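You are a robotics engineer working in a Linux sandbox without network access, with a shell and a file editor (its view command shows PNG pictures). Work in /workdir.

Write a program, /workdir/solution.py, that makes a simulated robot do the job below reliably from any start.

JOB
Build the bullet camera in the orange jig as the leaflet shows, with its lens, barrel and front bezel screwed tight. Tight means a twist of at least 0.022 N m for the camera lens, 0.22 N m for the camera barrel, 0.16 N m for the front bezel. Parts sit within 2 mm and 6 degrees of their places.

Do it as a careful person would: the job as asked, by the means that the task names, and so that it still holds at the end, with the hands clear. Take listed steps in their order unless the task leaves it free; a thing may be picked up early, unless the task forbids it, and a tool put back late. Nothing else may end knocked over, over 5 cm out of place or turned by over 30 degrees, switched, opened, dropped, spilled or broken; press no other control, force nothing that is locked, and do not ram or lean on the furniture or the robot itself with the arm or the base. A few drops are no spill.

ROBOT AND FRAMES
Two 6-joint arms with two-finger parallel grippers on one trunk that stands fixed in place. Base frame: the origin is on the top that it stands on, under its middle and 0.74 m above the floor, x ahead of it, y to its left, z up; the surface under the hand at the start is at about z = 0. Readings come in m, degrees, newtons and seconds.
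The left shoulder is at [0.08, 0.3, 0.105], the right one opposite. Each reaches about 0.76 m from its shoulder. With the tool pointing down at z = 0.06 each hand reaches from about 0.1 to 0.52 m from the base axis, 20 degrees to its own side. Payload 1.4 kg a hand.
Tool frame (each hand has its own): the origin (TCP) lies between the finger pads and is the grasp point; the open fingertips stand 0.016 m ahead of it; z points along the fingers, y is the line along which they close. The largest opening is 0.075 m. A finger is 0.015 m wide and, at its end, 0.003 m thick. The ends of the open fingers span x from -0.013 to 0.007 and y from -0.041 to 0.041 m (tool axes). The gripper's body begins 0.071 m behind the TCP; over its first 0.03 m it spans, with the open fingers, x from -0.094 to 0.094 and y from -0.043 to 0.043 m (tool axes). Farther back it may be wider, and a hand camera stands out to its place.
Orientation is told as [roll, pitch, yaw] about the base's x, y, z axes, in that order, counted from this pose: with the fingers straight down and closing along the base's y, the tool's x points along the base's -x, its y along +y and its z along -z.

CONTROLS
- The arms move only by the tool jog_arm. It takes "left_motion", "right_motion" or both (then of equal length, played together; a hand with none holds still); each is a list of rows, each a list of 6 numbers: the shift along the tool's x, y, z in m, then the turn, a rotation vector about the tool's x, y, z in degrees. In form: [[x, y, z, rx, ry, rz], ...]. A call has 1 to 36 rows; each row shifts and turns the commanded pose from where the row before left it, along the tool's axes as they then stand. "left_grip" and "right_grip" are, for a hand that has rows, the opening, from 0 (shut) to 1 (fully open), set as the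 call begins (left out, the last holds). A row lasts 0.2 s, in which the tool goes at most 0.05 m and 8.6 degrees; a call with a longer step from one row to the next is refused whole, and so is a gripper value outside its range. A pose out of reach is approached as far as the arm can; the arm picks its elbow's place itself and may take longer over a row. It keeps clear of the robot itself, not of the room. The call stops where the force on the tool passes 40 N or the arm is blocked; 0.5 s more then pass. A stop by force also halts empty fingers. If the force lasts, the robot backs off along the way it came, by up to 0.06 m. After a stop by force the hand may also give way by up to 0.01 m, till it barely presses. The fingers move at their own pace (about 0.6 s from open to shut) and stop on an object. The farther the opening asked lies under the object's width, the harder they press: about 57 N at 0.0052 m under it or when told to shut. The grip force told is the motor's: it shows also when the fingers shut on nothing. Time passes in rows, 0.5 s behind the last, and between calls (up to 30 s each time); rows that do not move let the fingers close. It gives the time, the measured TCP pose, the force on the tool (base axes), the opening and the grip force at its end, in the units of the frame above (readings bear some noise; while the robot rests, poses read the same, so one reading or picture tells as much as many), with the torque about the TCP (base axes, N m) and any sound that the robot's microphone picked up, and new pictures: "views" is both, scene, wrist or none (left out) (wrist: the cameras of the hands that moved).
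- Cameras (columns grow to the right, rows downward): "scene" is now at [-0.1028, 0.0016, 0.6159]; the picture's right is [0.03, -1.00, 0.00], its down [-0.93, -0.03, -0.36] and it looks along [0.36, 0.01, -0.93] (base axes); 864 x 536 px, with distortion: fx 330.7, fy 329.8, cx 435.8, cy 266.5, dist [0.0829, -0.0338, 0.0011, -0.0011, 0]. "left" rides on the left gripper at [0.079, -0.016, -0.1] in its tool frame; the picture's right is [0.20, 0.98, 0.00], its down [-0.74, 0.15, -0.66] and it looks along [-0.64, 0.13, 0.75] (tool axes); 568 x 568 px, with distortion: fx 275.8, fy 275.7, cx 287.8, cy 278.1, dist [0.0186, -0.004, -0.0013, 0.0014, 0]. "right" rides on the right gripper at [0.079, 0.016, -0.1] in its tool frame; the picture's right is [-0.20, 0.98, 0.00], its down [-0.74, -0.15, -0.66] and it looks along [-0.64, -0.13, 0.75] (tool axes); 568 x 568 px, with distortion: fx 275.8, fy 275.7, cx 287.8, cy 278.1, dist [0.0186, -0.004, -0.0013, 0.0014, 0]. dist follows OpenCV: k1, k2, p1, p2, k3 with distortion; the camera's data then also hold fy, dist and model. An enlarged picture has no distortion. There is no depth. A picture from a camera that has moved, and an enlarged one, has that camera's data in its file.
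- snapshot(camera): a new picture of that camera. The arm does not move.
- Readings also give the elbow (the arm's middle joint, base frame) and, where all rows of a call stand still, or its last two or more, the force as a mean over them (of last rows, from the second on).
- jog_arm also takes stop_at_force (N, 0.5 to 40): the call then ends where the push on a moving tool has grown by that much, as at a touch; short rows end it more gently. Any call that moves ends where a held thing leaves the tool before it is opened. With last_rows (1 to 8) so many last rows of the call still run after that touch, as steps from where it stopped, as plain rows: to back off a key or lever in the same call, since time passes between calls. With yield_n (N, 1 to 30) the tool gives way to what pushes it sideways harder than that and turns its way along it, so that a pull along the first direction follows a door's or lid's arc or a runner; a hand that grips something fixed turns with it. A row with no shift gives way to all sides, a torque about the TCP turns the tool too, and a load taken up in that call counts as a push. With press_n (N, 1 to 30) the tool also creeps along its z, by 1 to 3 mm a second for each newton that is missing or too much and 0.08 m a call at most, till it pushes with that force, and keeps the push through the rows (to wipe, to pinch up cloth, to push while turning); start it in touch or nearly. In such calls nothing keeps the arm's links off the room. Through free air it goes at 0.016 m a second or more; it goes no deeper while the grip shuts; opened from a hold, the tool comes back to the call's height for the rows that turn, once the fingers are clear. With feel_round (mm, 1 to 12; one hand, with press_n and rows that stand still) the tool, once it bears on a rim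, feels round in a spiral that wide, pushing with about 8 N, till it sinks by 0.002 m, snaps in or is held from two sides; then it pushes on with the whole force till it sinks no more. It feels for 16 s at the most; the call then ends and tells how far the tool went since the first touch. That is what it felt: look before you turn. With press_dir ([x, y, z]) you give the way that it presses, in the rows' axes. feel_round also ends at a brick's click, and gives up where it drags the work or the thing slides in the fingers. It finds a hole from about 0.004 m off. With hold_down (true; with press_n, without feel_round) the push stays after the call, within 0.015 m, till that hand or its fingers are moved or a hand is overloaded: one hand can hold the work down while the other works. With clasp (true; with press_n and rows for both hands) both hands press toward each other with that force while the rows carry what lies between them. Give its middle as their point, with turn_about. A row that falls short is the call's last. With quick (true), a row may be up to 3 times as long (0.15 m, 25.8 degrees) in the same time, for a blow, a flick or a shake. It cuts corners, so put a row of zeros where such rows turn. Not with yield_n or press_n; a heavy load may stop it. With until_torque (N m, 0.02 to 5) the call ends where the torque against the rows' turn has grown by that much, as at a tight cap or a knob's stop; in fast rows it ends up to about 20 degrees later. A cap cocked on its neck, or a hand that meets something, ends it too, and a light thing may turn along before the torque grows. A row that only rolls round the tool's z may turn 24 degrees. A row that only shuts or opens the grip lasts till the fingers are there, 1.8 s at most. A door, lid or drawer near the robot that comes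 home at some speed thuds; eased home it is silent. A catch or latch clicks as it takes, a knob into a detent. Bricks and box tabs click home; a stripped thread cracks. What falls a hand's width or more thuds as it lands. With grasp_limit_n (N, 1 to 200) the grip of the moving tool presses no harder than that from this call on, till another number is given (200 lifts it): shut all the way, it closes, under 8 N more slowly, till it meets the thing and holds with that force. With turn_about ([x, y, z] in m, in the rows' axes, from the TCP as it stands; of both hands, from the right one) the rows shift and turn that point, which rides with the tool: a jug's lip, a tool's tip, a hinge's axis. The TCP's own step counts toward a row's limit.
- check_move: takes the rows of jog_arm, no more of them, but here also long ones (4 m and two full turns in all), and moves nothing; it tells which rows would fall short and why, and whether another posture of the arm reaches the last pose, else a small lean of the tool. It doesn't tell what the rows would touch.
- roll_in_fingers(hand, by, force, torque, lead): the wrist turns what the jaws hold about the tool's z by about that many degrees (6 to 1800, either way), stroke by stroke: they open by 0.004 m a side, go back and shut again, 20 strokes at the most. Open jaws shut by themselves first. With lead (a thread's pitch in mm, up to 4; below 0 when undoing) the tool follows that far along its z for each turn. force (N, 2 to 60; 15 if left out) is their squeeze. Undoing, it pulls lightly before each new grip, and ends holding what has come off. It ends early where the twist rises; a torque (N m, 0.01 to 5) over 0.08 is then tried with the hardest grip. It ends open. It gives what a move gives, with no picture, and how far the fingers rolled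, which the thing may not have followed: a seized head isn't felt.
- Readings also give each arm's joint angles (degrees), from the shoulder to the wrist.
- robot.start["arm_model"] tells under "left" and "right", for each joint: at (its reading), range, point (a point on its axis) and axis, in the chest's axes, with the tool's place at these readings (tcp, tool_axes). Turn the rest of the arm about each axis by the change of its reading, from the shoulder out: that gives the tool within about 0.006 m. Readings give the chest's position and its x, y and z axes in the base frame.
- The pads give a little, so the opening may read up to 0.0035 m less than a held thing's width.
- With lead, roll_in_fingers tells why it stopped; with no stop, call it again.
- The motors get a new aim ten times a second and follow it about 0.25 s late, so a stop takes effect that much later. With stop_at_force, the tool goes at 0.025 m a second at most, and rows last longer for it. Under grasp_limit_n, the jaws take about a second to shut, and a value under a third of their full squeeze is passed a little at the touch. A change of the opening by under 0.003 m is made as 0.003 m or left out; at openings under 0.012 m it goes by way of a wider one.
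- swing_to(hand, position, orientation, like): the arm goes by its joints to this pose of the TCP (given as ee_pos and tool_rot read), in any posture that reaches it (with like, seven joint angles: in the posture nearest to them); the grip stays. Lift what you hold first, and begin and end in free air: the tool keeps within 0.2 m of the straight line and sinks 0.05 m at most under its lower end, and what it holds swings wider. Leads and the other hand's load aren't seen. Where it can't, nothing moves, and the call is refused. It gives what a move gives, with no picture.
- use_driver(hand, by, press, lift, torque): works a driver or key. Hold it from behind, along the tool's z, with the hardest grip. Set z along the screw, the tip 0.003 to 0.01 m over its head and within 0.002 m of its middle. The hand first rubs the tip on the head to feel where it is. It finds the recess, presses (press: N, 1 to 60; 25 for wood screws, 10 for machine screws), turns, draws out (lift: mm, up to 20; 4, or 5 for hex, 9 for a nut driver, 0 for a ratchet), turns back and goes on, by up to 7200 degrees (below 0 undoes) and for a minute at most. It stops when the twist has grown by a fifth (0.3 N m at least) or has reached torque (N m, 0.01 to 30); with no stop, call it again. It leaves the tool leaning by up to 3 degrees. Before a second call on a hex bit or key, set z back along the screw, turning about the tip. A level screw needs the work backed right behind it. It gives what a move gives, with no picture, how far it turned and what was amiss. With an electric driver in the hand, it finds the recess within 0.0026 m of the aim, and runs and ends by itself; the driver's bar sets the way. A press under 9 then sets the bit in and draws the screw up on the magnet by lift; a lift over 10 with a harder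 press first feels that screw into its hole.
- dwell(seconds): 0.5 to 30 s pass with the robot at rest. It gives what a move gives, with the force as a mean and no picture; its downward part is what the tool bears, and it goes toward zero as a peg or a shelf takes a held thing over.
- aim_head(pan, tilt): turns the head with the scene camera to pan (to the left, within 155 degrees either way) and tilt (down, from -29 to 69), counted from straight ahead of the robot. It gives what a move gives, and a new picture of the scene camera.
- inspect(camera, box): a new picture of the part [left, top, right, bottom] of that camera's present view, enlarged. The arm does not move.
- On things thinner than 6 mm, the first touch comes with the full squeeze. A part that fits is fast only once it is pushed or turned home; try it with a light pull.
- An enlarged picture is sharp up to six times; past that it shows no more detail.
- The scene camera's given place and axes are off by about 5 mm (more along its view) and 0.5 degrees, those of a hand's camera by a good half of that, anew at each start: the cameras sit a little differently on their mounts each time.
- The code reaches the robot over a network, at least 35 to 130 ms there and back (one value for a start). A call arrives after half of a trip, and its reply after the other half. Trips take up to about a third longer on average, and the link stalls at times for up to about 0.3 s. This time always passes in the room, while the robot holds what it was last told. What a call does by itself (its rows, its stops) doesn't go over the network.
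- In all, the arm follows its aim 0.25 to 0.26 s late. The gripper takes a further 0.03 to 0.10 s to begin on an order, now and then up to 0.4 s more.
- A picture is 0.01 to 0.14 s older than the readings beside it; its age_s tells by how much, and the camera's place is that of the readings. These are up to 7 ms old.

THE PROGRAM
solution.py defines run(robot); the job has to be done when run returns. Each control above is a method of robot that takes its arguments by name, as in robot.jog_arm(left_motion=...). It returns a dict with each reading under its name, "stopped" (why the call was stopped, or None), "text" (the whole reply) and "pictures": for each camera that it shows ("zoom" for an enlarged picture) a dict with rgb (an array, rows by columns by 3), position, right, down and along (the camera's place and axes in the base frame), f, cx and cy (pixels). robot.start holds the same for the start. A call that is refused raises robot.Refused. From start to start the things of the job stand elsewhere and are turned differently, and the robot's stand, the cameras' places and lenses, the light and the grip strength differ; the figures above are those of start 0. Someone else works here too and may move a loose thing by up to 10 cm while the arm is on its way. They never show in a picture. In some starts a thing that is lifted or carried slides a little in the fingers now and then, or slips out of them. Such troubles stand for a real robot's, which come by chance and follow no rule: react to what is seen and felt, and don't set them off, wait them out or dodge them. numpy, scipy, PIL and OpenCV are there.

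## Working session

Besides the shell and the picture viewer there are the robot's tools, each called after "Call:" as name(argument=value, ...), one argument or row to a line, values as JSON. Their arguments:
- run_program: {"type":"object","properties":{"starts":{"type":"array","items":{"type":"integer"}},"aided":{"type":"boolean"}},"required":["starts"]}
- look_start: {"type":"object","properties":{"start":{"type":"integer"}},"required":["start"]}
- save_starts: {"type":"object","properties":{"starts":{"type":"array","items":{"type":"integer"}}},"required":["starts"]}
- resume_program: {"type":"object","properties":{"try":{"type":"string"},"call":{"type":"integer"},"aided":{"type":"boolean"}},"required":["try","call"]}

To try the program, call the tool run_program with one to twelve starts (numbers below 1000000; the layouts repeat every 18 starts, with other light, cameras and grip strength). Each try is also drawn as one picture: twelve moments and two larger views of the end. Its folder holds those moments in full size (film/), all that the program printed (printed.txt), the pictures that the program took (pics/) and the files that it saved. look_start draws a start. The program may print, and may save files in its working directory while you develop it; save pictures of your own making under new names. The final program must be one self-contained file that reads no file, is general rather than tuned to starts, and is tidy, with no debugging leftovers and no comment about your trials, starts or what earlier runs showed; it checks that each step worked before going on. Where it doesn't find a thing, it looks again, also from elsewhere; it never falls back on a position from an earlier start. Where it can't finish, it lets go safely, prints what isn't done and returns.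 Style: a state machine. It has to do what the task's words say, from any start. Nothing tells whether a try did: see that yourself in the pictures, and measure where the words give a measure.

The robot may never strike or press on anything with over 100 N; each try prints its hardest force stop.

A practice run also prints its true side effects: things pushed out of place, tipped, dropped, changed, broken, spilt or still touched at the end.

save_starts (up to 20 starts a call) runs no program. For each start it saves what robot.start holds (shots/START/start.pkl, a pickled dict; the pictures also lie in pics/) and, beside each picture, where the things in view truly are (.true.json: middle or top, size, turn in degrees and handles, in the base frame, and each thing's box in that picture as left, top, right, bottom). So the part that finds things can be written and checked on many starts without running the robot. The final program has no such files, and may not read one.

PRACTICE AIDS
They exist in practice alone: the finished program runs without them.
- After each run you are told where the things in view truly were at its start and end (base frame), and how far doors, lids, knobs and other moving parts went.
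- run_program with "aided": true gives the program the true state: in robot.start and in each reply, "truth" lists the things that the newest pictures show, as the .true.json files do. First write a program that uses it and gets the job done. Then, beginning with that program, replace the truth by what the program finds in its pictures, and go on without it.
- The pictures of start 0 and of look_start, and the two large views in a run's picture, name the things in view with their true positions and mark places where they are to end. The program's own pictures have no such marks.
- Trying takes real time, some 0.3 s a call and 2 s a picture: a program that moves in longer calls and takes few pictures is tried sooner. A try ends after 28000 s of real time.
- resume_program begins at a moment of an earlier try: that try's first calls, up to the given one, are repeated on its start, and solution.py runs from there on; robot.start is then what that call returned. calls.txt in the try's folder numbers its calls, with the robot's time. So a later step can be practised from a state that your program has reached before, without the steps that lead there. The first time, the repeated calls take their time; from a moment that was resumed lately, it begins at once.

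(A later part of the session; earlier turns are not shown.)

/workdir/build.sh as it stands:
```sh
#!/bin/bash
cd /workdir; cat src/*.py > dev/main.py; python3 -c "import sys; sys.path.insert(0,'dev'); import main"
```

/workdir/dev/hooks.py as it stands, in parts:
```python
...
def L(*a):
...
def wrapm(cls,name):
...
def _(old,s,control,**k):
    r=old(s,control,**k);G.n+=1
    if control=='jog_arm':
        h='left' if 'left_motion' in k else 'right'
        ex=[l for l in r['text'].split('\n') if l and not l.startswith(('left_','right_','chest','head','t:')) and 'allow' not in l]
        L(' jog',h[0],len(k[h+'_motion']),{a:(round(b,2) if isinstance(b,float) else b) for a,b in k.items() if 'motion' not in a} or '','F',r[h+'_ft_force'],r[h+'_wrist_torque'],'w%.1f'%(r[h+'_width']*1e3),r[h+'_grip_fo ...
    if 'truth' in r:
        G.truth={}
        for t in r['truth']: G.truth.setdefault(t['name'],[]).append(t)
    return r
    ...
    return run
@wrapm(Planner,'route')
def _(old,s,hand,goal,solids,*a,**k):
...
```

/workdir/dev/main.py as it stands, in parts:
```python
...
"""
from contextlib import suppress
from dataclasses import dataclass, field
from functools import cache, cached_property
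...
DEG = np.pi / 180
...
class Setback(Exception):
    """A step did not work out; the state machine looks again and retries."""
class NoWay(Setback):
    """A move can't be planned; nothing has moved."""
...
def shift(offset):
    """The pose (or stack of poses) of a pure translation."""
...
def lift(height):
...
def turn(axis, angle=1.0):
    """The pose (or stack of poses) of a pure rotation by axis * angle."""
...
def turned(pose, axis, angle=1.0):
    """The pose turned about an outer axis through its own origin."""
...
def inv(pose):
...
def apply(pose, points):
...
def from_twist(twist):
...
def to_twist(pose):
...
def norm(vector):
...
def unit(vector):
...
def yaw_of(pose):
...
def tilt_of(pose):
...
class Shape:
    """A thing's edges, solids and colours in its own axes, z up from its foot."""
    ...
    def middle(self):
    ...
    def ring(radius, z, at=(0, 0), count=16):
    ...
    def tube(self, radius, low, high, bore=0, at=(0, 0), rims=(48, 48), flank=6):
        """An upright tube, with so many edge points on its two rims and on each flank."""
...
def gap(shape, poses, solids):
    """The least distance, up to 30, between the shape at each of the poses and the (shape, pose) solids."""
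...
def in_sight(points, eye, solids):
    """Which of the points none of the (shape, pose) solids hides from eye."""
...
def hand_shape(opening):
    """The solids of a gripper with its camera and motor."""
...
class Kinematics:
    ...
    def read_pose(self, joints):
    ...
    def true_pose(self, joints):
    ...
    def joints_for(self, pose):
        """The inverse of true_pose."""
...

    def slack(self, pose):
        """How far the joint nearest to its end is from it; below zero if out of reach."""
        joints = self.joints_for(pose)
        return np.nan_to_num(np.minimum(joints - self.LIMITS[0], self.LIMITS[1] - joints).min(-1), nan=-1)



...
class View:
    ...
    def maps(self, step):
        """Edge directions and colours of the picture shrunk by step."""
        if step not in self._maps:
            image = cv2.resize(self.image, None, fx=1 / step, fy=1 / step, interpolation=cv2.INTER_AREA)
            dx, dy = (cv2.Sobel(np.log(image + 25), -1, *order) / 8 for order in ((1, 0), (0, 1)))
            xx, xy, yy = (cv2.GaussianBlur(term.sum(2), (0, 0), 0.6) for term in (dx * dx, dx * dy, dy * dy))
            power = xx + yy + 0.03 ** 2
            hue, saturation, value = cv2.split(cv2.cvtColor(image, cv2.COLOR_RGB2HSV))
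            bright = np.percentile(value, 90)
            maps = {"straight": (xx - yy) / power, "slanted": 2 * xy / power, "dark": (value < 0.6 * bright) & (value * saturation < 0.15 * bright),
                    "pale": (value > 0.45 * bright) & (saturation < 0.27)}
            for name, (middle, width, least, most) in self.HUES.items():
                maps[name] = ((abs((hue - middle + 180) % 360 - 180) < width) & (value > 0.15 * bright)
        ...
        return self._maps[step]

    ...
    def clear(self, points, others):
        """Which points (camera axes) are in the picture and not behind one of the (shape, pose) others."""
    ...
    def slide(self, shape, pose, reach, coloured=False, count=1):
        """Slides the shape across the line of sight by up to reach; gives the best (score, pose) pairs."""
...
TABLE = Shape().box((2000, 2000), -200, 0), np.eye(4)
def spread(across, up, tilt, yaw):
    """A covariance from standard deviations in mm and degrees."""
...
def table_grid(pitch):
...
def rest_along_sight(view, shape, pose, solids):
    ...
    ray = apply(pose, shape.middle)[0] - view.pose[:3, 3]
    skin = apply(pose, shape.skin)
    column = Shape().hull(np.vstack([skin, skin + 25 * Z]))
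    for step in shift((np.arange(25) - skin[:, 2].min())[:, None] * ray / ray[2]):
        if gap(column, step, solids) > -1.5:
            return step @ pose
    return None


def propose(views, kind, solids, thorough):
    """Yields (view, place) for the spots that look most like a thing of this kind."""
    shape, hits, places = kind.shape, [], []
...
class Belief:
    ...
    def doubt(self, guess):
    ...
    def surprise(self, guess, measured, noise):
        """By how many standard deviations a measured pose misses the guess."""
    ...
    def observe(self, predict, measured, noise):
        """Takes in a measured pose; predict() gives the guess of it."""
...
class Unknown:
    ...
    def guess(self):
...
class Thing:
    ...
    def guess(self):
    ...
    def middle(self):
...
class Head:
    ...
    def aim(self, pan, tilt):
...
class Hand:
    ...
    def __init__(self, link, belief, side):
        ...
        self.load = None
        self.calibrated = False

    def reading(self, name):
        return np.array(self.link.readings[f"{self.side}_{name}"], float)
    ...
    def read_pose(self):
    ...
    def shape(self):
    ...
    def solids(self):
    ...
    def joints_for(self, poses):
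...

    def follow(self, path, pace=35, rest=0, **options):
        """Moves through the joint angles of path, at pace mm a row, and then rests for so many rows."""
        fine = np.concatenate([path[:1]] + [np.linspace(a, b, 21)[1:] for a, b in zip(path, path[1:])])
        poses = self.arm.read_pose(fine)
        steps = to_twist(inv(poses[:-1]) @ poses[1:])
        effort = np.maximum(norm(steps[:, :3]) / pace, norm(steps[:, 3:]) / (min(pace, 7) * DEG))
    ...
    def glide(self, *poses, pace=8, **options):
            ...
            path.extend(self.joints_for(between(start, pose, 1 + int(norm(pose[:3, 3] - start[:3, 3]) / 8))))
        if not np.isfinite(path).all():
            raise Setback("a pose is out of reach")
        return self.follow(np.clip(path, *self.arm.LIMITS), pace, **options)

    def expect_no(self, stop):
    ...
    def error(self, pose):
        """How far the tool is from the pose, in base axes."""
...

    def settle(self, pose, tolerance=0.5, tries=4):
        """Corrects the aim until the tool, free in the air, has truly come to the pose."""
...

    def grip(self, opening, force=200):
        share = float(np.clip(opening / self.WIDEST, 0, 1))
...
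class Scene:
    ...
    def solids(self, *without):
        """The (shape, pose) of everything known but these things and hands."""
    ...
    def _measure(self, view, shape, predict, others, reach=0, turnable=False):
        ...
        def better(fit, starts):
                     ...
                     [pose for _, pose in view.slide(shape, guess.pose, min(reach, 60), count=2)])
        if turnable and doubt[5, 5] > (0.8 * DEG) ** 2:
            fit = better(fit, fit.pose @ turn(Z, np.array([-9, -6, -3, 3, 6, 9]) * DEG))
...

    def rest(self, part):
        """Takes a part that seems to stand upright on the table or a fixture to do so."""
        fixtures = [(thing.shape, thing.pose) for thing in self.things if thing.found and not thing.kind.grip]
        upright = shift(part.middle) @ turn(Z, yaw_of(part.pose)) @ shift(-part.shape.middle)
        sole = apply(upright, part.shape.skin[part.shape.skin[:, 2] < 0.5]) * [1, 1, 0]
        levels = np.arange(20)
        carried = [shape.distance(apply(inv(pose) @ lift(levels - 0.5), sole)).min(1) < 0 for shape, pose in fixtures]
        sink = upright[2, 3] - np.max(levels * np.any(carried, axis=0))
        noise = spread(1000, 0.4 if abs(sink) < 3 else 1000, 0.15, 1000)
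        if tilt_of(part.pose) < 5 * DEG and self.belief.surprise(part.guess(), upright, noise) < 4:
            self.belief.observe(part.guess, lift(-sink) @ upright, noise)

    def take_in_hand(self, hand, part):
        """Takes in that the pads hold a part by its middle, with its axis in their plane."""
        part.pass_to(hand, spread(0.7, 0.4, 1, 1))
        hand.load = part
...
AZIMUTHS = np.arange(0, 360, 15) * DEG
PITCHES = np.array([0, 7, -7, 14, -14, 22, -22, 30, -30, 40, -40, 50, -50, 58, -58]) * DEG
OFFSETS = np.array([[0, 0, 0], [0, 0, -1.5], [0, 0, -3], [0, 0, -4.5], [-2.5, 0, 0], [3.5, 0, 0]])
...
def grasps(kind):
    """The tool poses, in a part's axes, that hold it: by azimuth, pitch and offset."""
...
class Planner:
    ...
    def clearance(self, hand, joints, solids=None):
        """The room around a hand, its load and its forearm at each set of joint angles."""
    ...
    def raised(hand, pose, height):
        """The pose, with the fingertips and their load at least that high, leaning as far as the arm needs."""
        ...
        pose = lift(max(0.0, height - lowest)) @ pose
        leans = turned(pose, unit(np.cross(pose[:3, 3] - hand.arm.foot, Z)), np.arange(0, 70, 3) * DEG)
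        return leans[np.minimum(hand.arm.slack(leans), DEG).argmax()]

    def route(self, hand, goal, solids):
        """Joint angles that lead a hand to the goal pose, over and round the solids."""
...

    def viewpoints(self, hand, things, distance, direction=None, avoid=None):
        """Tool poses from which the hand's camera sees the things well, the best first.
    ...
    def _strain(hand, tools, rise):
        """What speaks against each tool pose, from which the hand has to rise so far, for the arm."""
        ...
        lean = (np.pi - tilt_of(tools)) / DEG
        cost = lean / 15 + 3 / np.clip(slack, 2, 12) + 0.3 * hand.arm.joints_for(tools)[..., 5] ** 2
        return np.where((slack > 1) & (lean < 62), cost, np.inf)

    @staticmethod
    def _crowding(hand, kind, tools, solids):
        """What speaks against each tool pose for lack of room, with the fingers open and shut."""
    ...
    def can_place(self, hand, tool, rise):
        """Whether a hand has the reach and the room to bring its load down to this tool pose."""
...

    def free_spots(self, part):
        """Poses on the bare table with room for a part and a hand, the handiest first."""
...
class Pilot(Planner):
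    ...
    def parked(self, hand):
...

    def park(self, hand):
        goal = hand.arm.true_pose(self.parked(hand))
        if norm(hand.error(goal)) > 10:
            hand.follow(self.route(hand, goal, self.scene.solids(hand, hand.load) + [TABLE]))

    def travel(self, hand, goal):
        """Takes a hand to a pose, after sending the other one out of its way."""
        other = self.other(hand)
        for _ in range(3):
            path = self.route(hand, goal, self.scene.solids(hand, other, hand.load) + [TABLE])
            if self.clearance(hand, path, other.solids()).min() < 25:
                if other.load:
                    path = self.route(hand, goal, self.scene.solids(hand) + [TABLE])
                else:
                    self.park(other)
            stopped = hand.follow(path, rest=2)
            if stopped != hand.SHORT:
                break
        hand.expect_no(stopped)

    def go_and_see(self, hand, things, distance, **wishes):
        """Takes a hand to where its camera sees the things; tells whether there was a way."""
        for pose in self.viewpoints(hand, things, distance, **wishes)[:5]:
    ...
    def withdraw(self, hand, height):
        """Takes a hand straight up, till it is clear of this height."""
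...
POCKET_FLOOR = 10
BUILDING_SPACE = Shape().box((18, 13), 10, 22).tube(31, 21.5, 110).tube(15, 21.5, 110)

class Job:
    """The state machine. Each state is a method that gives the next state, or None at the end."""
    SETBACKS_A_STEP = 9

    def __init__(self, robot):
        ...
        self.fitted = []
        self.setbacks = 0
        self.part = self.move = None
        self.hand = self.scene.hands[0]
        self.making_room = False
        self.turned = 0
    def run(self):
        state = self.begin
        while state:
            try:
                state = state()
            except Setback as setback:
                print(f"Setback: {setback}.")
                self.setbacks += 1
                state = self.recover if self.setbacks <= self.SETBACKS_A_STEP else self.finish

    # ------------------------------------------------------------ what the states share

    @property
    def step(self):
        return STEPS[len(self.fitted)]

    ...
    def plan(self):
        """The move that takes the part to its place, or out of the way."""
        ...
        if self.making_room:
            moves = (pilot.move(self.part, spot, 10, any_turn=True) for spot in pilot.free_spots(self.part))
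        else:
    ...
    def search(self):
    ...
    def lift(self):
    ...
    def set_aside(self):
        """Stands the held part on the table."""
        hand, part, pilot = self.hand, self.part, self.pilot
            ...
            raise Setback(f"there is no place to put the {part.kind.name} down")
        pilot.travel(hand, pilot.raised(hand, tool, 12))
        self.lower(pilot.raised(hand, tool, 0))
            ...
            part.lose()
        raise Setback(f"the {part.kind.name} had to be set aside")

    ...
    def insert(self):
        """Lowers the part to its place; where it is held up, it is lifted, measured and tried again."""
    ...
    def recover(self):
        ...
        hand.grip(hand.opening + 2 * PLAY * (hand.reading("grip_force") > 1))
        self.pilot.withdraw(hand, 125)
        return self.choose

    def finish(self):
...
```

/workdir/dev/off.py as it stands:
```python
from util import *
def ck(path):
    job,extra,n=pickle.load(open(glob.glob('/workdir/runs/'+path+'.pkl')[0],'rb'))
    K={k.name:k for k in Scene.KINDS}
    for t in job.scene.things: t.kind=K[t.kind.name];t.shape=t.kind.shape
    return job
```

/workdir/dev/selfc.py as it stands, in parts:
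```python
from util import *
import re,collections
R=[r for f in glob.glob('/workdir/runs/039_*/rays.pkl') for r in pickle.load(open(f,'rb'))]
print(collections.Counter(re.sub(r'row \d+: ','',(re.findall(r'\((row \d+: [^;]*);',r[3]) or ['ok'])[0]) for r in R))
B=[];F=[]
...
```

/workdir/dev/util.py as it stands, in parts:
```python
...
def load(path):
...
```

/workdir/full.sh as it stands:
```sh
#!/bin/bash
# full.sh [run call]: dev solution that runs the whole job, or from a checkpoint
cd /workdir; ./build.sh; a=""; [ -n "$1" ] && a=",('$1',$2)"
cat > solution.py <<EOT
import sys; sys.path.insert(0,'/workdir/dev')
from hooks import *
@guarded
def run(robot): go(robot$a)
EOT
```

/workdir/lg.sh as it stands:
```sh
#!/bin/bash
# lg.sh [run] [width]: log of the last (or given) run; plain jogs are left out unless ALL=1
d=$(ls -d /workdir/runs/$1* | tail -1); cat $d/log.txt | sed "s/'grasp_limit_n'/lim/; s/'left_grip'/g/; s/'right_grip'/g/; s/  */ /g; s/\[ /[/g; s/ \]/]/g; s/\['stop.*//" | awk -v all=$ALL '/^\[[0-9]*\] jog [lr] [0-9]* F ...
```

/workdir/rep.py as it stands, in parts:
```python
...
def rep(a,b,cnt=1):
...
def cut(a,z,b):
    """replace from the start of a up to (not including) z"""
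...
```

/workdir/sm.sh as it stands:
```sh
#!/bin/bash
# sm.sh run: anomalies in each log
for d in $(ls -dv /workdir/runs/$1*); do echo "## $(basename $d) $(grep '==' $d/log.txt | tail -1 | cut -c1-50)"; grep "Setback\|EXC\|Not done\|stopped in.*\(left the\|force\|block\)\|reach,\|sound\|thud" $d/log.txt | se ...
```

```bash
cd /workdir && grep "jog r" runs/037_start7/log.txt | grep -v " t [0-9.]* *$" | sed 's/  */ /g' | cut -c1-420 | head; grep settled runs/037_start7/log.txt | sed 's/  */ /g' | cut -c1-100 | head -20; ./lg.sh 037_start7 150 | sed -n '/^\[10[5-9]\]/p;/^\[1[12][0-9]\]/p' | grep -v "see\|settled"; python3 mont.py 3 450 runs/037_start15/fit/01[036]_*
```

```text
[82] settled [-0.3 -1.9 10.7] [-1. -0.4 1. ] -0.15 [ 0. -0.2 0.5] -0.15
[90] settled [0.2 0.1 1.4] [-0.4 0.2 0.1] -0.13
[103] settled [ 0.2 -0.9 4.5] [-0. -1.2 3.8] -0.15 [-0.5 -0.8 3.4] -0.15 [-1. -0.4 3.3] -0.15 [-1.3 
[108] settled [-0.7 -0.2 3.6] [-1.1 -0.3 3.5] -0.14 [-1.4 -0.2 3.2] -0.06 [-1.6 0.2 2.6] 0.02 [-1.9 
[117] settled [-3.1 0.5 3.9] [-3.7 0.5 3.3] 0.13 [-3.8 0.6 2.9] 0.15 [-4.1 0.5 2.6] 0.15 [-5.1 0.6 1
[122] settled [-5.1 0.6 1.6] [-3.9 0.6 2.4] -0.05 [-3.4 0.3 1.8] -0.15 [-2.3 0.2 0.5] -0.07 [ 2.1 -0
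[173] settled [0.3 0.8 8.7] [ 0.3 0.9 -0.8] 0.15 [-0. -0.3 -0.8] 0.15
[181] settled [-0.7 -0.6 1.1] [-0.7 -0.1 0.2] -0.15
[194] settled [-0.1 0.5 4.6] [-0.1 -0.3 4.5] 0.15 [-1.7 0.4 3.9] -0.07 [-2.9 0.7 3.1] -0.15 [-4.2 1.
[199] settled [-5.4 2.9 2.9] [-5. 1.8 3. ] 0.15 [-4.9 1.6 2.7] 0.15 [-5.1 1.7 2.7] 0.13 [-5.1 1.8 2.
[208] settled [-6.4 3.4 3.2] [-6. 2.6 2.3] -0.15 [-6.1 2.1 2.1] 0.01 [-5.4 2. 2. ] -0.15 [-4.5 1.6 2
[213] settled [-5. 2.8 1.9] [-4.2 2.2 1.6] 0.06 [-3.4 1.9 1.5] 0.12 [-2.7 1.4 1.4] 0.15 [-1.7 0.8 1.
[223] settled [-6.8 1.4 -1.8] [-5.1 1.1 -0.8] 0.15 [-2.2 -0. -0.3] 0.15 [-2. -1. -0.1] -0.03 [-1.8 -
[228] settled [-2.5 0. -0.3] [-1.9 0. 0. ] -0.03 [-1.6 0. -0.2] 0.02 [-1.8 -0.2 0. ] 0.01 [-1.4 -0.2
[236] settled [-0.3 -1.1 0.5] [ 0.9 -1.2 0.5] -0.15 [ 1.1 -1. 0.2] -0.15 [ 0.1 -0.6 -0.4] -0.15
[237] settled [-0. -0. -0.3]
[246] settled [0.6 2.7 0.2] [4. 1.1 0.4] 0.15 [3.7 1.1 0.4] 0.15 [ 3.1 0.2 -0.2] -0.11 [ 3. 0. -0.2]
[251] settled [ 3.1 1.4 -0.1] [ 2.9 2.1 -0. ] 0.12 [ 2.8 2. -0.3] 0.15 [ 2.7 1.8 -0.2] 0.15 [ 2.1 0.
[279] settled [ 9.7 7.2 -6.5] [ 8.7 5. -15.9] 0.15
[285] settled [ 8.6 5. -6.6] [ 8.6 4.9 -15.7] -0.01
[110] lower 11.4 errs [2.8 4.9]
[125] lower 1.7 errs [-1.3 0.2 1.7]
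[125] == let_go 0 tail cap r 377s [236. 45. 54.] t27 y91.0
[126] jog r 2 {lim: 200, g: 0.88} F [3.0, 0.8, 22.9] [0.13, 0.7, -0.08] w66.4 0.1 t 178.5 
[126] == check 0 tail cap r 379s [237. 45. 54.] t27 y92.0
[129] SAY Setback: the tail cap does not sit in its place.
[129] == recover 0 tail cap r 390s [237. 45. 54.] t27 y92.0
```

View /tmp/m.png

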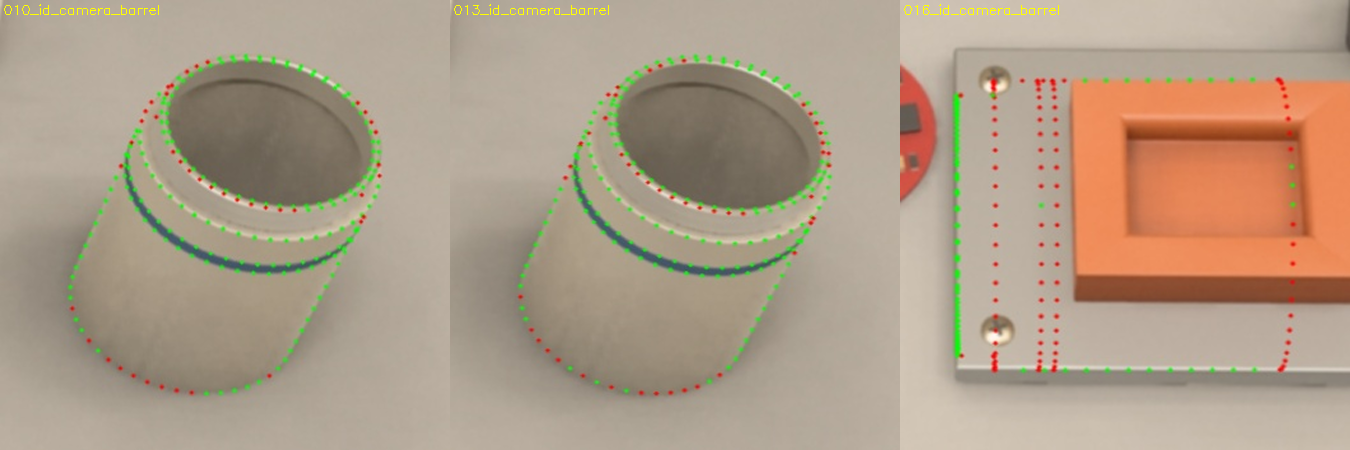

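```bash
cd /workdir && cat > /tmp/e3.py <<'EOT'
import sys; sys.path.insert(0,'/workdir')
from rep import *
rep('from contextlib import suppress\n','import re\nfrom contextlib import suppress\n')
# elbow limit
cut('    def slack(self, pose):',None,'''    def elbow_room(self, joints):
        """How much further the elbow may fold before the hand, or sooner its camera, nears the upper arm."""
        elbow, pitch, swing, roll = np.moveaxis(joints[..., 2:], -1, 0) / DEG
        camera_inward = np.exp(-((roll - 8 * np.sign(self.foot[1]) - 0.3 * swing) / 27) ** 2)
        return (173 - 15 * camera_inward - 0.45 * pitch - elbow) * DEG

    def confine(self, joints):
        joints = np.clip(joints, *self.LIMITS)
        joints[..., 2] += np.minimum(self.elbow_room(joints), 0)
        return joints

    def slack(self, pose):
        """How far the joint nearest to its end is from it; below zero if out of reach."""
        joints = self.joints_for(pose)
        slack = np.minimum(joints - self.LIMITS[0], self.LIMITS[1] - joints).min(-1)
        return np.nan_to_num(np.minimum(slack, self.elbow_room(joints)), nan=-1)

''')
# colours
rep('''            maps = {"straight": (xx - yy) / power, "slanted": 2 * xy / power, "dark": (value < 0.6 * bright) & (value * saturation < 0.15 * bright),
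                    "pale": (value > 0.45 * bright) & (saturation < 0.27)}''','''            maps = {"straight": (xx - yy) / power, "slanted": 2 * xy / power,
                    "dark": (value < 0.6 * bright) & (value * saturation < 0.15 * bright),
                    "pale": (value > 0.42 * bright) & (saturation < 0.42)}''')
# resting along the line of sight
cut('    skin = apply(pose, shape.skin)\n    column =','def propose','''    skin = apply(pose, shape.skin)
    core = apply(pose, shape.skin + 2.5 * unit(shape.middle - shape.skin)) + Z
    above = skin.mean(0) + (shape.radius + 15) * Z
    for step in (np.arange(25) - skin[:, 2].min())[:, None] * ray / ray[2]:
        if in_sight(core + step, above + step, solids).all():
            return shift(step) @ pose
    return None


''')
cut('    def rest(self, part):','    def take_in_hand','''    def rest(self, part):
        """Takes a part to rest on what is just under it, and to stand upright if it nearly does."""
        pose, sure = part.pose, inv(spread(1000, 1000, 1000, 1000))
        upright = shift(part.middle) @ turn(Z, yaw_of(pose)) @ shift(-part.shape.middle)
        level = spread(1000, 1000, 0.15, 1000)
        if tilt_of(pose) < 5 * DEG and self.belief.surprise(part.guess(), upright, level) < 4:
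            pose, sure = upright, inv(level)
        poses = lift(np.arange(3, -4, -0.1)) @ pose
        contact = (gap(part.shape, poses, self.solids(part, *self.hands) + [TABLE]) < 0.05).argmax()
        if contact:
            pose = poses[contact]
            sure[:3, :3] += np.outer(pose[2, :3], pose[2, :3]) / 0.4 ** 2
        self.belief.observe(part.guess, pose, inv(sure))

''')
# hand
rep('''        self.calibrated = False
''','''        self.calibrated = False
        self.troubles = []  # tool poses at which something went wrong
''')
rep('''    def follow(self, path, pace=35''','''    def can_follow(self, path):
        """Whether the robot's own check finds the joint angles of path in reach."""
        poses = self.arm.read_pose(path[np.unique(np.linspace(0, len(path) - 1, 25).astype(int))])
        rows = to_twist(inv(poses[:-1]) @ poses[1:]) / np.repeat([1000, DEG], 3)
        verdict = self.link("check_move", **{f"{self.side}_motion": rows.tolist()})["text"]
        short = re.search(r"fall short: row ([\\d, ]+)", verdict)
        return not short or short[1].strip() == "1"

    def follow(self, path, pace=35''')
cut('''    def settle(self, pose''','    def grip(self','''    def trim(self, share):
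        """Counts a share of what the tool, at rest in the air, trails its aim as part of the aim."""
        self.aim = self.aim @ from_twist(share * to_twist(inv(self.aim) @ self.read_pose))

    def settle(self, pose, tolerance=0.5, tries=4):
        """Corrects the aim until the tool, free in the air, has truly come to the pose."""
        for attempt in range(tries):
            if norm(self.error(pose) * [1, 1, 0.5]) < tolerance:
                break
            wanted = self.joints_for(pose)
            wanted += np.clip(3 * (wanted - self.joints), -self.BACKLASH, self.BACKLASH)
            self.expect_no(self.follow(np.array([self.aimed_joints, wanted]), 5, rest=1))
            if norm(self.error(pose)) > 9 * 0.7 ** attempt:
                raise Setback(f"the {self.side} hand met something")
            self.trim(0.35)

''')
rep('''        """Moves through the joint angles of path, at pace mm a row, and then rests for so many rows."""
''','''        """Moves through the joint angles of path, at pace mm a row, and then rests for so many rows."""
        if not np.isfinite(path).all():
            raise NoWay("a pose is out of reach")
''')
rep('''        if not np.isfinite(path).all():
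            raise Setback("a pose is out of reach")
        return self.follow(np.clip''','''        return self.follow(np.clip''')
# planner
rep('''        leans = turned(pose, unit(np.cross(pose[:3, 3] - hand.arm.foot, Z)), np.arange(0, 70, 3) * DEG)''',
'''        angles = np.array(sorted(range(69, -30, -3), key=abs)) * DEG
        leans = turned(pose, unit(np.cross(pose[:3, 3] - hand.arm.foot, Z)), angles)''')
cut('    def route(self, hand, goal, solids):','    def viewpoints','''    def routes(self, hand, goal, solids):
        """Yields paths of joint angles that lead a hand to the goal pose, over and round the solids."""
        start, end = hand.aimed_joints, hand.joints_for(goal)
        short = norm(hand.error(goal)[:2]) < 50
        narrow = []
        for attempt, height in enumerate([0] * int(short) + [85, 120, 160] + [130] * 25):
            vias = [hand.joints_for(self.raised(hand, pose, height)) for pose in (hand.pose, goal)]
            if attempt > 3:
                vias.insert(1, np.mean(vias, 0) + self.random.normal(0, [15, 15, 15, 10, 5, 30]) * DEG)
            corners = np.clip([start, *vias, end], *hand.arm.LIMITS)
            if not np.isfinite(corners).all():
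                continue
            path = hand.arm.confine(np.concatenate([np.linspace(a, b, 2 + int(abs(b - a).max() / DEG / 2))
                                                    for a, b in zip(corners, corners[1:])]))
            path = np.vstack([start, path])
            room = self.clearance(hand, path, solids)
            places = hand.arm.true_pose(path)[:, :3, 3]
            needed = [room[at] - 1 + 0.15 * np.maximum(norm(places - places[at]) - 30, 0) for at in (0, -1)]
            lack = (np.minimum(18, np.minimum(*needed)) - room).max()
            if lack <= 0:
                yield path
            elif lack < 8:
                narrow.append((lack, path))
        yield from (path for _, path in sorted(narrow, key=lambda way: way[0]))

''')
rep('''        cost = lean / 15 + 3 / np.clip(slack, 2, 12) + 0.3 * hand.arm.joints_for(tools)[..., 5] ** 2
''','''        cost = lean / 15 + 3 / np.clip(slack, 2, 12) + 0.3 * hand.arm.joints_for(tools)[..., 5] ** 2
        for trouble in hand.troubles:
            cost += 3 * np.exp(-(((tools - trouble) / [1, 1, 1, 100]) ** 2).sum((-2, -1)))
''')
cut('    def park(self, hand):','    def go_and_see','''    def park(self, hand):
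        goal = hand.arm.true_pose(self.parked(hand))
        if norm(hand.error(goal)) > 10:
            self.travel(hand, goal, has_way=False)

    def travel(self, hand, goal, has_way=True):
        """Takes a hand to a pose. If it has the right of way, the other hand, when empty, makes room."""
        other = self.other(hand)
        yielding = [other] if has_way and not other.load else []
        for path in islice(self.routes(hand, goal, self.scene.solids(hand, hand.load, *yielding) + [TABLE]), 3):
            if yielding and self.clearance(hand, path, other.solids()).min() < 25:
                self.park(other)
            if hand.can_follow(path):
                hand.expect_no(hand.follow(path, rest=2))
                hand.trim(0.35)
                return
            if yielding:
                self.park(other)
        hand.troubles.append(goal)
        raise NoWay(f"no free way was found for the {hand.side} hand")

''')
cut('''        state = self.begin
''','    # ------------------------------------------------------------ what the states share','''        state = self.begin
        while state:
            try:
                state = state()
            except Setback as setback:
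                print(f"Setback: {setback}.")
                self.hand.troubles.append(self.hand.pose)
                state = self.recover
            if state in (self.recover, self.set_aside):
                self.setbacks += 1
                if self.setbacks > self.SETBACKS_A_STEP:
                    state = self.finish

''')
rep('''        raise Setback(f"the {part.kind.name} had to be set aside")''','''        print(f"The {part.kind.name} was set aside.")
        return self.choose''')
rep('''        self.setbacks = 0
        return self.choose''','''        self.setbacks = 0
        for hand in self.scene.hands:
            hand.troubles.clear()
        return self.choose''')
rep('''        self.pilot.withdraw(hand, 125)
        return self.choose''','''        self.pilot.withdraw(hand, 125)
        hand.trim(0.8)
        return self.choose''')
rep('SETBACKS_A_STEP = 9','SETBACKS_A_STEP = 12')
rep('.tube(31, 21.5, 110).tube(15, 21.5, 110)','.tube(31, 21.5, 110)')
EOT
python3 /tmp/e3.py; python3 - <<'EOT'
s=open('/workdir/dev/hooks.py').read()
i=s.index("@wrapm(Planner,'route')");j=s.index("STATES=")
s=s[:i]+'''@wrapm(Planner,'routes')
def _(old,s,hand,goal,solids,*a,**k):
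    t=time.time()
    for p in old(s,hand,goal,solids,*a,**k):
        t=time.time()-t;r=s.clearance(hand,p,solids)
        if t>1.5 or r.min()<min(r[0],r[-1],18)-1: L(' route',hand.side,'%.1fs'%t,r[0].round(),r.min().round(),r[-1].round())
        yield p;t=time.time()

'''+s[j:]
s=s.replace("""    if 'truth' in r:
""","""    if control=='check_move' and 'every row' not in r['text']: L(' CHECK',r['text'][:260])
    if 'truth' in r and control!='check_move':
""")
open('/workdir/dev/hooks.py','w').write(s)
EOT
sed -i 's/Setback\\|EXC/Setback\\|CHECK\\|set aside\\|EXC/' sm.sh; ./build.sh; python3 - <<'EOT'
import json
print(json.load(open('/workdir/shots/13/pics/000_scene.true.json'))['things'][10])
EOT
```

```text
{'name': 'camera lens', 'centre': [0.187, -0.189, 0.011], 'size': [0.017, 0.017, 0.03], 'yaw': -170.0, 'tilt': 103, 'foot_top_z': [-0.003, 0.026], 'box': [523, 268, 539, 282]}
```

```bash
cd /workdir && cat > /tmp/p.py <<'EOT'
import sys; sys.path.insert(0,'/workdir/dev')
from off import *
for r in (0,2,15,13,7):
    cks=sorted(int(os.path.basename(f)[:-4]) for f in glob.glob('/workdir/runs/037_start%d/ck/*'%r))
    j=ck('037_start%d/ck/%d'%(r,cks[2]));s=j.scene
    for h in s.hands: h.troubles=[]
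    out=[];t0=time.time()
    for st in STEPS:
        j.part=p=next(t for t in j.loose if t.kind is st.kind);j.making_room=False
        z=p.pose[2,3];s.rest(p);dz=p.pose[2,3]-z
        m=j.plan()
        out.append('%s(%.1f) %s'%(st.kind.name.replace('camera ','')[:6],dz,'%s%.1f/%.0f'%(m.hand.side[0],m.cost,180-tilt_of(m.grasp)/DEG) if m else 'NONE%s'%p.middle.round()))
        p.put(m.goal@lift(st.seat-st.release) if m else j.goal(st.seat),spread(1,1,1,1));j.fitted.append(p)
    print(r,'%.0fs'%(time.time()-t0),'  '.join(out))
EOT
python3 /tmp/p.py
```

```text
0 49s tail c(-0.7) r1.5/0  sealin(0.5) l7.0/7  power (0.7) r3.2/0  brass (-0.1) r3.2/0  brass (0.1) l9.3/22  sensor(1.6) r6.7/22  lens(-1.6) l18.3/58  nylon (-0.0) r3.7/0  nylon (-0.1) r5.7/0  diode (0.9) r1.4/0  lens h(-0.1) r1.7/0  barrel(-0.1) r0.8/0  front (-0.1) r2.7/0
2 49s tail c(0.1) r1.5/0  sealin(0.7) l5.3/0  power (0.8) l3.4/0  brass (0.2) l6.6/0  brass (-0.0) l3.1/0  sensor(-0.0) NONE[300.  44.  24.]  lens(-0.0) l1.8/0  nylon (-0.1) l10.2/14  nylon (0.2) r10.4/0  diode (1.0) l1.4/0  lens h(0.2) r3.0/0  barrel(-0.0) r2.0/7  front (0.1) l3.0/0
15 68s tail c(0.3) r1.7/0  sealin(0.6) l6.5/0  power (0.8) r5.9/0  brass (1.1) NONE[ 179. -239.   14.]  brass (0.0) r5.7/0  sensor(-0.1) r10.0/14  lens(-0.1) r0.6/0  nylon (0.3) r6.6/0  nylon (-0.6) r5.2/0  diode (1.0) r3.8/0  lens h(0.5) r4.9/7  barrel(0.0) NONE[251. -48.  44.]  front (-0.1) r3.2/0
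13 47s tail c(-0.1) l1.3/0  sealin(0.6) l5.4/0  power (0.8) l3.8/0  brass (0.1) r3.2/0  brass (0.1) r6.7/0  sensor(-0.1) l2.1/0  lens(1.3) r9.7/58  nylon (-0.0) r4.4/0  nylon (-0.0) r8.8/14  diode (1.0) l2.5/7  lens h(-0.0) r2.2/0  barrel(-1.0) r1.7/0  front (-0.2) r3.1/0
7 32s tail c(-0.6) r1.3/0  sealin(0.4) l6.1/0  power (0.7) l3.5/0  brass (-0.1) r3.2/0  brass (0.2) l4.1/0  sensor(-0.5) r5.9/22  lens(2.8) NONE[ 160. -216.    8.]  nylon (-0.0) r4.0/0  nylon (0.0) NONE[586. 390.  12.]  diode (0.7) l1.5/0  lens h(-0.2) l2.0/0  barrel(-0.5) r1.6/0  front (-0.1) l2.9/0
```

```bash
cd /workdir && cat > /tmp/p2.py <<'EOT'
import sys; sys.path.insert(0,'/workdir/dev')
from off import *
r=15
cks=sorted(int(os.path.basename(f)[:-4]) for f in glob.glob('/workdir/runs/037_start%d/ck/*'%r))
j=ck('037_start%d/ck/%d'%(r,cks[2]));s=j.scene
for h in s.hands: h.troubles=[]
p=s.the(BRASS);solids=s.solids(p,*s.hands)+[TABLE]
print([(t.kind.name,t.middle.round().tolist()) for t in s.things if norm(t.middle-p.middle)<120])
for h in s.hands:
    T=(p.pose@grasps(BRASS))[:,:,0]
    print(h.side,(PITCHES/DEG).round());print((h.arm.slack(T).max(0)/DEG).round(),(h.arm.slack(lift(25)@T).max(0)/DEG).round())
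    c=j.pilot._strain(h,T,25);k=np.isfinite(c);print(k.sum(0));c[k]+=j.pilot._crowding(h,BRASS,T[k],solids);print(c.min(0))
    print(gap(hand_shape(18),T[k],solids).round(),gap(hand_shape(18),T[k],solids[:1]).round())
EOT
python3 /tmp/p2.py
```

```text
[('peg board', [214.0, -250.0, 7.0]), ('brass spacer', [179.0, -239.0, 13.0]), ('nylon spacer', [192.0, -134.0, 8.0])]
left [  0.   7.  -7.  14. -14.  22. -22.  30. -30.  40. -40.  50. -50.  58. -58.]
[-45. -11. -57.   5. -57.   9.  25.  10.  46.  11.  67.  11.  65.  10.  63.] [-57. -11. -57.   2. -57.   9.  17.  10.  40.  11.  62.  11.  65.   9.  63.]
[0 0 0 1 0 2 3 2 7 2 9 2 9 2 9]
[inf inf inf inf inf inf inf inf inf inf inf inf inf inf inf]
[-23.   0.  -0.  -1.  -1.  -6.  -5.  -7.  -7.  -7. -22.  -2.  -2. -14.  -1.  -2.  -8. -13.  -1.  -2.  -2. -13.  -0.  -1.  -2.  -2. -13.  -0.  -1.  -2.  -2. -13.  -0.  -1.  -2.  -2. -12.  -1.  -2.
  -2. -12.  -1.  -2.  -2. -12.  -2.  -2. -13.] [30. 30. 30. 30. 30. 30. -5. -7. -7. -7. -7. 30. 30. 30. 30. 30. 30. 30. 30. 30. 30. 30. 30. 30. 30. 30. 30. 30. 30. 30. 30. 30. 30. 30. 30. 30. 30. 30. 30. 30. 30. 20. 16. 16. 16.  9.  2. -3.]
right [  0.   7.  -7.  14. -14.  22. -22.  30. -30.  40. -40.  50. -50.  58. -58.]
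[  3.   5.   1.   6.  -1.   7.  -2.   9.  -2.  10.  -3.  11.  -6.   9. -11.] [  5.   6.   3.   7.   2.   8.  -0.   9.  -1.   9.  -3.   8.  -6.   7. -11.]
[ 6  7  1  9  0 12  0 13  0 13  0 10  0  7  0]
[3.76 5.86 6.93  inf  inf  inf  inf  inf  inf  inf  inf  inf  inf  inf  inf]
[  1.   0.  -0.  -1.  -1.  -7.  -0.  -1.  -1.  -1.  -1.  -0.  -1.  -1.   0.  -0.  -1.  -1.  -7.   2.   1.   1.  -0.  -1.  -2.  -8. -25.   2.   1.   1.  -0.  -1.  -1.  -7. -22.   2.   1.   1.  -0.
  -1.  -1.  -5. -22.  -0.  -1.  -1.  -5. -22.   1.  -0.  -1.  -1.  -8. -24.   2.   1.   1.  -0.  -1.  -1. -10. -24.   2.   1.   1.   1.  -0.  -1.  -2.  -9. -24.   2.   1.   0.  -0.  -1.  -1.  -7.] [30. 30. 30. 30. 30. 30. 30. 30. 30. 30. 30. 30. 30. 30. 30. 30. 30. 30. 30. 30. 30. 30. 30. 30. 30. 30. 30. 30. 30. 30. 30. 30. 30. 30. 30. 30. 30. 30. 30. 30. 30. 30. 30. 30. 30. 30. 30. 24. 30.
 30. 30. 30. 30. 30. 30. 30. 30. 30. 30. 30. 30. 30. 30. 30. 29. 30. 30. 30. 30. 30. 30. 30. 30. 30. 30. 30. 30. 30.]
```

```bash
cd /workdir && cat > /tmp/e4.py <<'EOT'
import sys; sys.path.insert(0,'/workdir')
from rep import *
rep('PITCHES = np.array([0, 7, -7, 14, -14, 22, -22, 30, -30, 40, -40, 50, -50, 58, -58]) * DEG',
    'PITCHES = np.r_[0, np.outer([7, 14, 22, 30, 40, 50, 58, 75, 90, 105, 130], [1, -1]).ravel()] * DEG')
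cut('    def free_spots(self, part):',None,'''    def resting_places(self, part):
        """Yields poses on the bare table with room for a part and a hand: standing, or else lying."""
        spots = table_grid(15)
        feet = np.where(spots[:, 1:2] > 0, ARM_FEET["left"], ARM_FEET["right"])
        space = Shape().tube(part.shape.radius + 25, 0, 120, rims=(0, 0))
        room = gap(space, shift(spots), self.scene.solids(part, *self.scene.hands))
        cost = norm(spots - part.middle) + 2 * abs(norm(spots - feet) - 280) + abs(spots[:, 1]) - 8 * room
        handiest = np.argsort(np.where(room > 0, cost, np.inf))[:35:7]
        yield from shift(spots[handiest])
        for spot, foot in zip(spots[handiest], feet[handiest]) if part.kind.may_lie else ():
            top_to_arm = turn(np.cross(Z, unit(foot - spot)), np.pi / 2)
            yield shift(spot + part.kind.grip[0] * Z) @ top_to_arm @ shift(-part.shape.middle)

    def putting_down(self, hand):
        """The tool pose that puts a hand's load on the table."""
        for place in self.resting_places(hand.load):
            tools = place @ turn(Z, AZIMUTHS) @ inv(hand.load.unknown.value)
            cost = self._strain(hand, tools, 10)
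            for tool in tools[cost.argsort()[:np.isfinite(cost).sum()]]:
                if self.can_place(hand, lift(4) @ tool, 10):
                    return tool
        raise NoWay(f"there is no place to put the {hand.load.kind.name} down")
''')
rep('pilot.free_spots(self.part))','pilot.resting_places(self.part))')
cut('''        """Stands the held part on the table."""''','        pilot.travel(hand, pilot.raised(hand, tool, 12))','''        """Puts the held part on the table."""
        hand, part, pilot = self.hand, self.part, self.pilot
        tool = pilot.putting_down(hand)
''')
rep('''        if turnable and doubt[5, 5] > (0.8 * DEG) ** 2:''','''        if fit.score < 0.5 and doubt[3, 3] > (3 * DEG) ** 2:
            leans = turn(np.vstack([Shape.ring(lean * DEG, 0, count=8) for lean in (12, 24, 36)]))
            starts = [view.slide(shape, pose, min(reach, 60))[0]
                      for pose in guess.pose @ shift(shape.middle) @ leans @ shift(-shape.middle)]
            fit = better(fit, [pose for _, pose in sorted(starts, key=lambda start: -start[0])[:3]])
        if turnable and doubt[5, 5] > (0.8 * DEG) ** 2:''')
EOT
python3 /tmp/e4.py; ./full.sh; cat > /tmp/p3.py <<'EOT'
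import sys; sys.path.insert(0,'/workdir/dev')
from off import *
j=ck('037_start7/ck/77');s=j.scene
for h in s.hands: h.troubles=[]
for st in STEPS[:6]:
    j.part=p=next(t for t in j.loose if t.kind is st.kind);p.put(j.goal(st.seat),spread(1,1,1,1));j.fitted.append(p)
j.part=p=s.the(LENS);s.rest(p)
for i in range(3):
    t=time.time();j.making_room=False;m=j.plan()
    if not m: j.making_room=True;m=j.plan()
    print(j.making_room,m.cost,m.hand.side,180-tilt_of(m.grasp)/DEG,m.goal[:3,3],tilt_of(m.goal)/DEG,[(m.hand.joints_for(T@m.grasp)/DEG).round() for T in (p.pose,m.goal)],time.time()-t)
    if not j.making_room: break
    p.put(m.goal,spread(1,1,1,1))
EOT
python3 /tmp/p3.py
```

```text
True 3.944853763280131 right 89.99999999999999 [128.45 -10.4    8.3 ] 89.99999999999967 [array([ 35., -21., 146.,  53.,   1.,  37.]), array([ 78.,  15., 111.,  50.,  -0.,   1.])] 16.849219799041748
False 12.550002679205775 right 57.999999999999986 [226.58  25.43  73.2 ] 0.017400049495923765 [array([ 78., -15., 145.,  14.,   0.,   2.]), array([ 37.,  27., 103.,  61., -56.,  75.])] 1.0379838943481445
```

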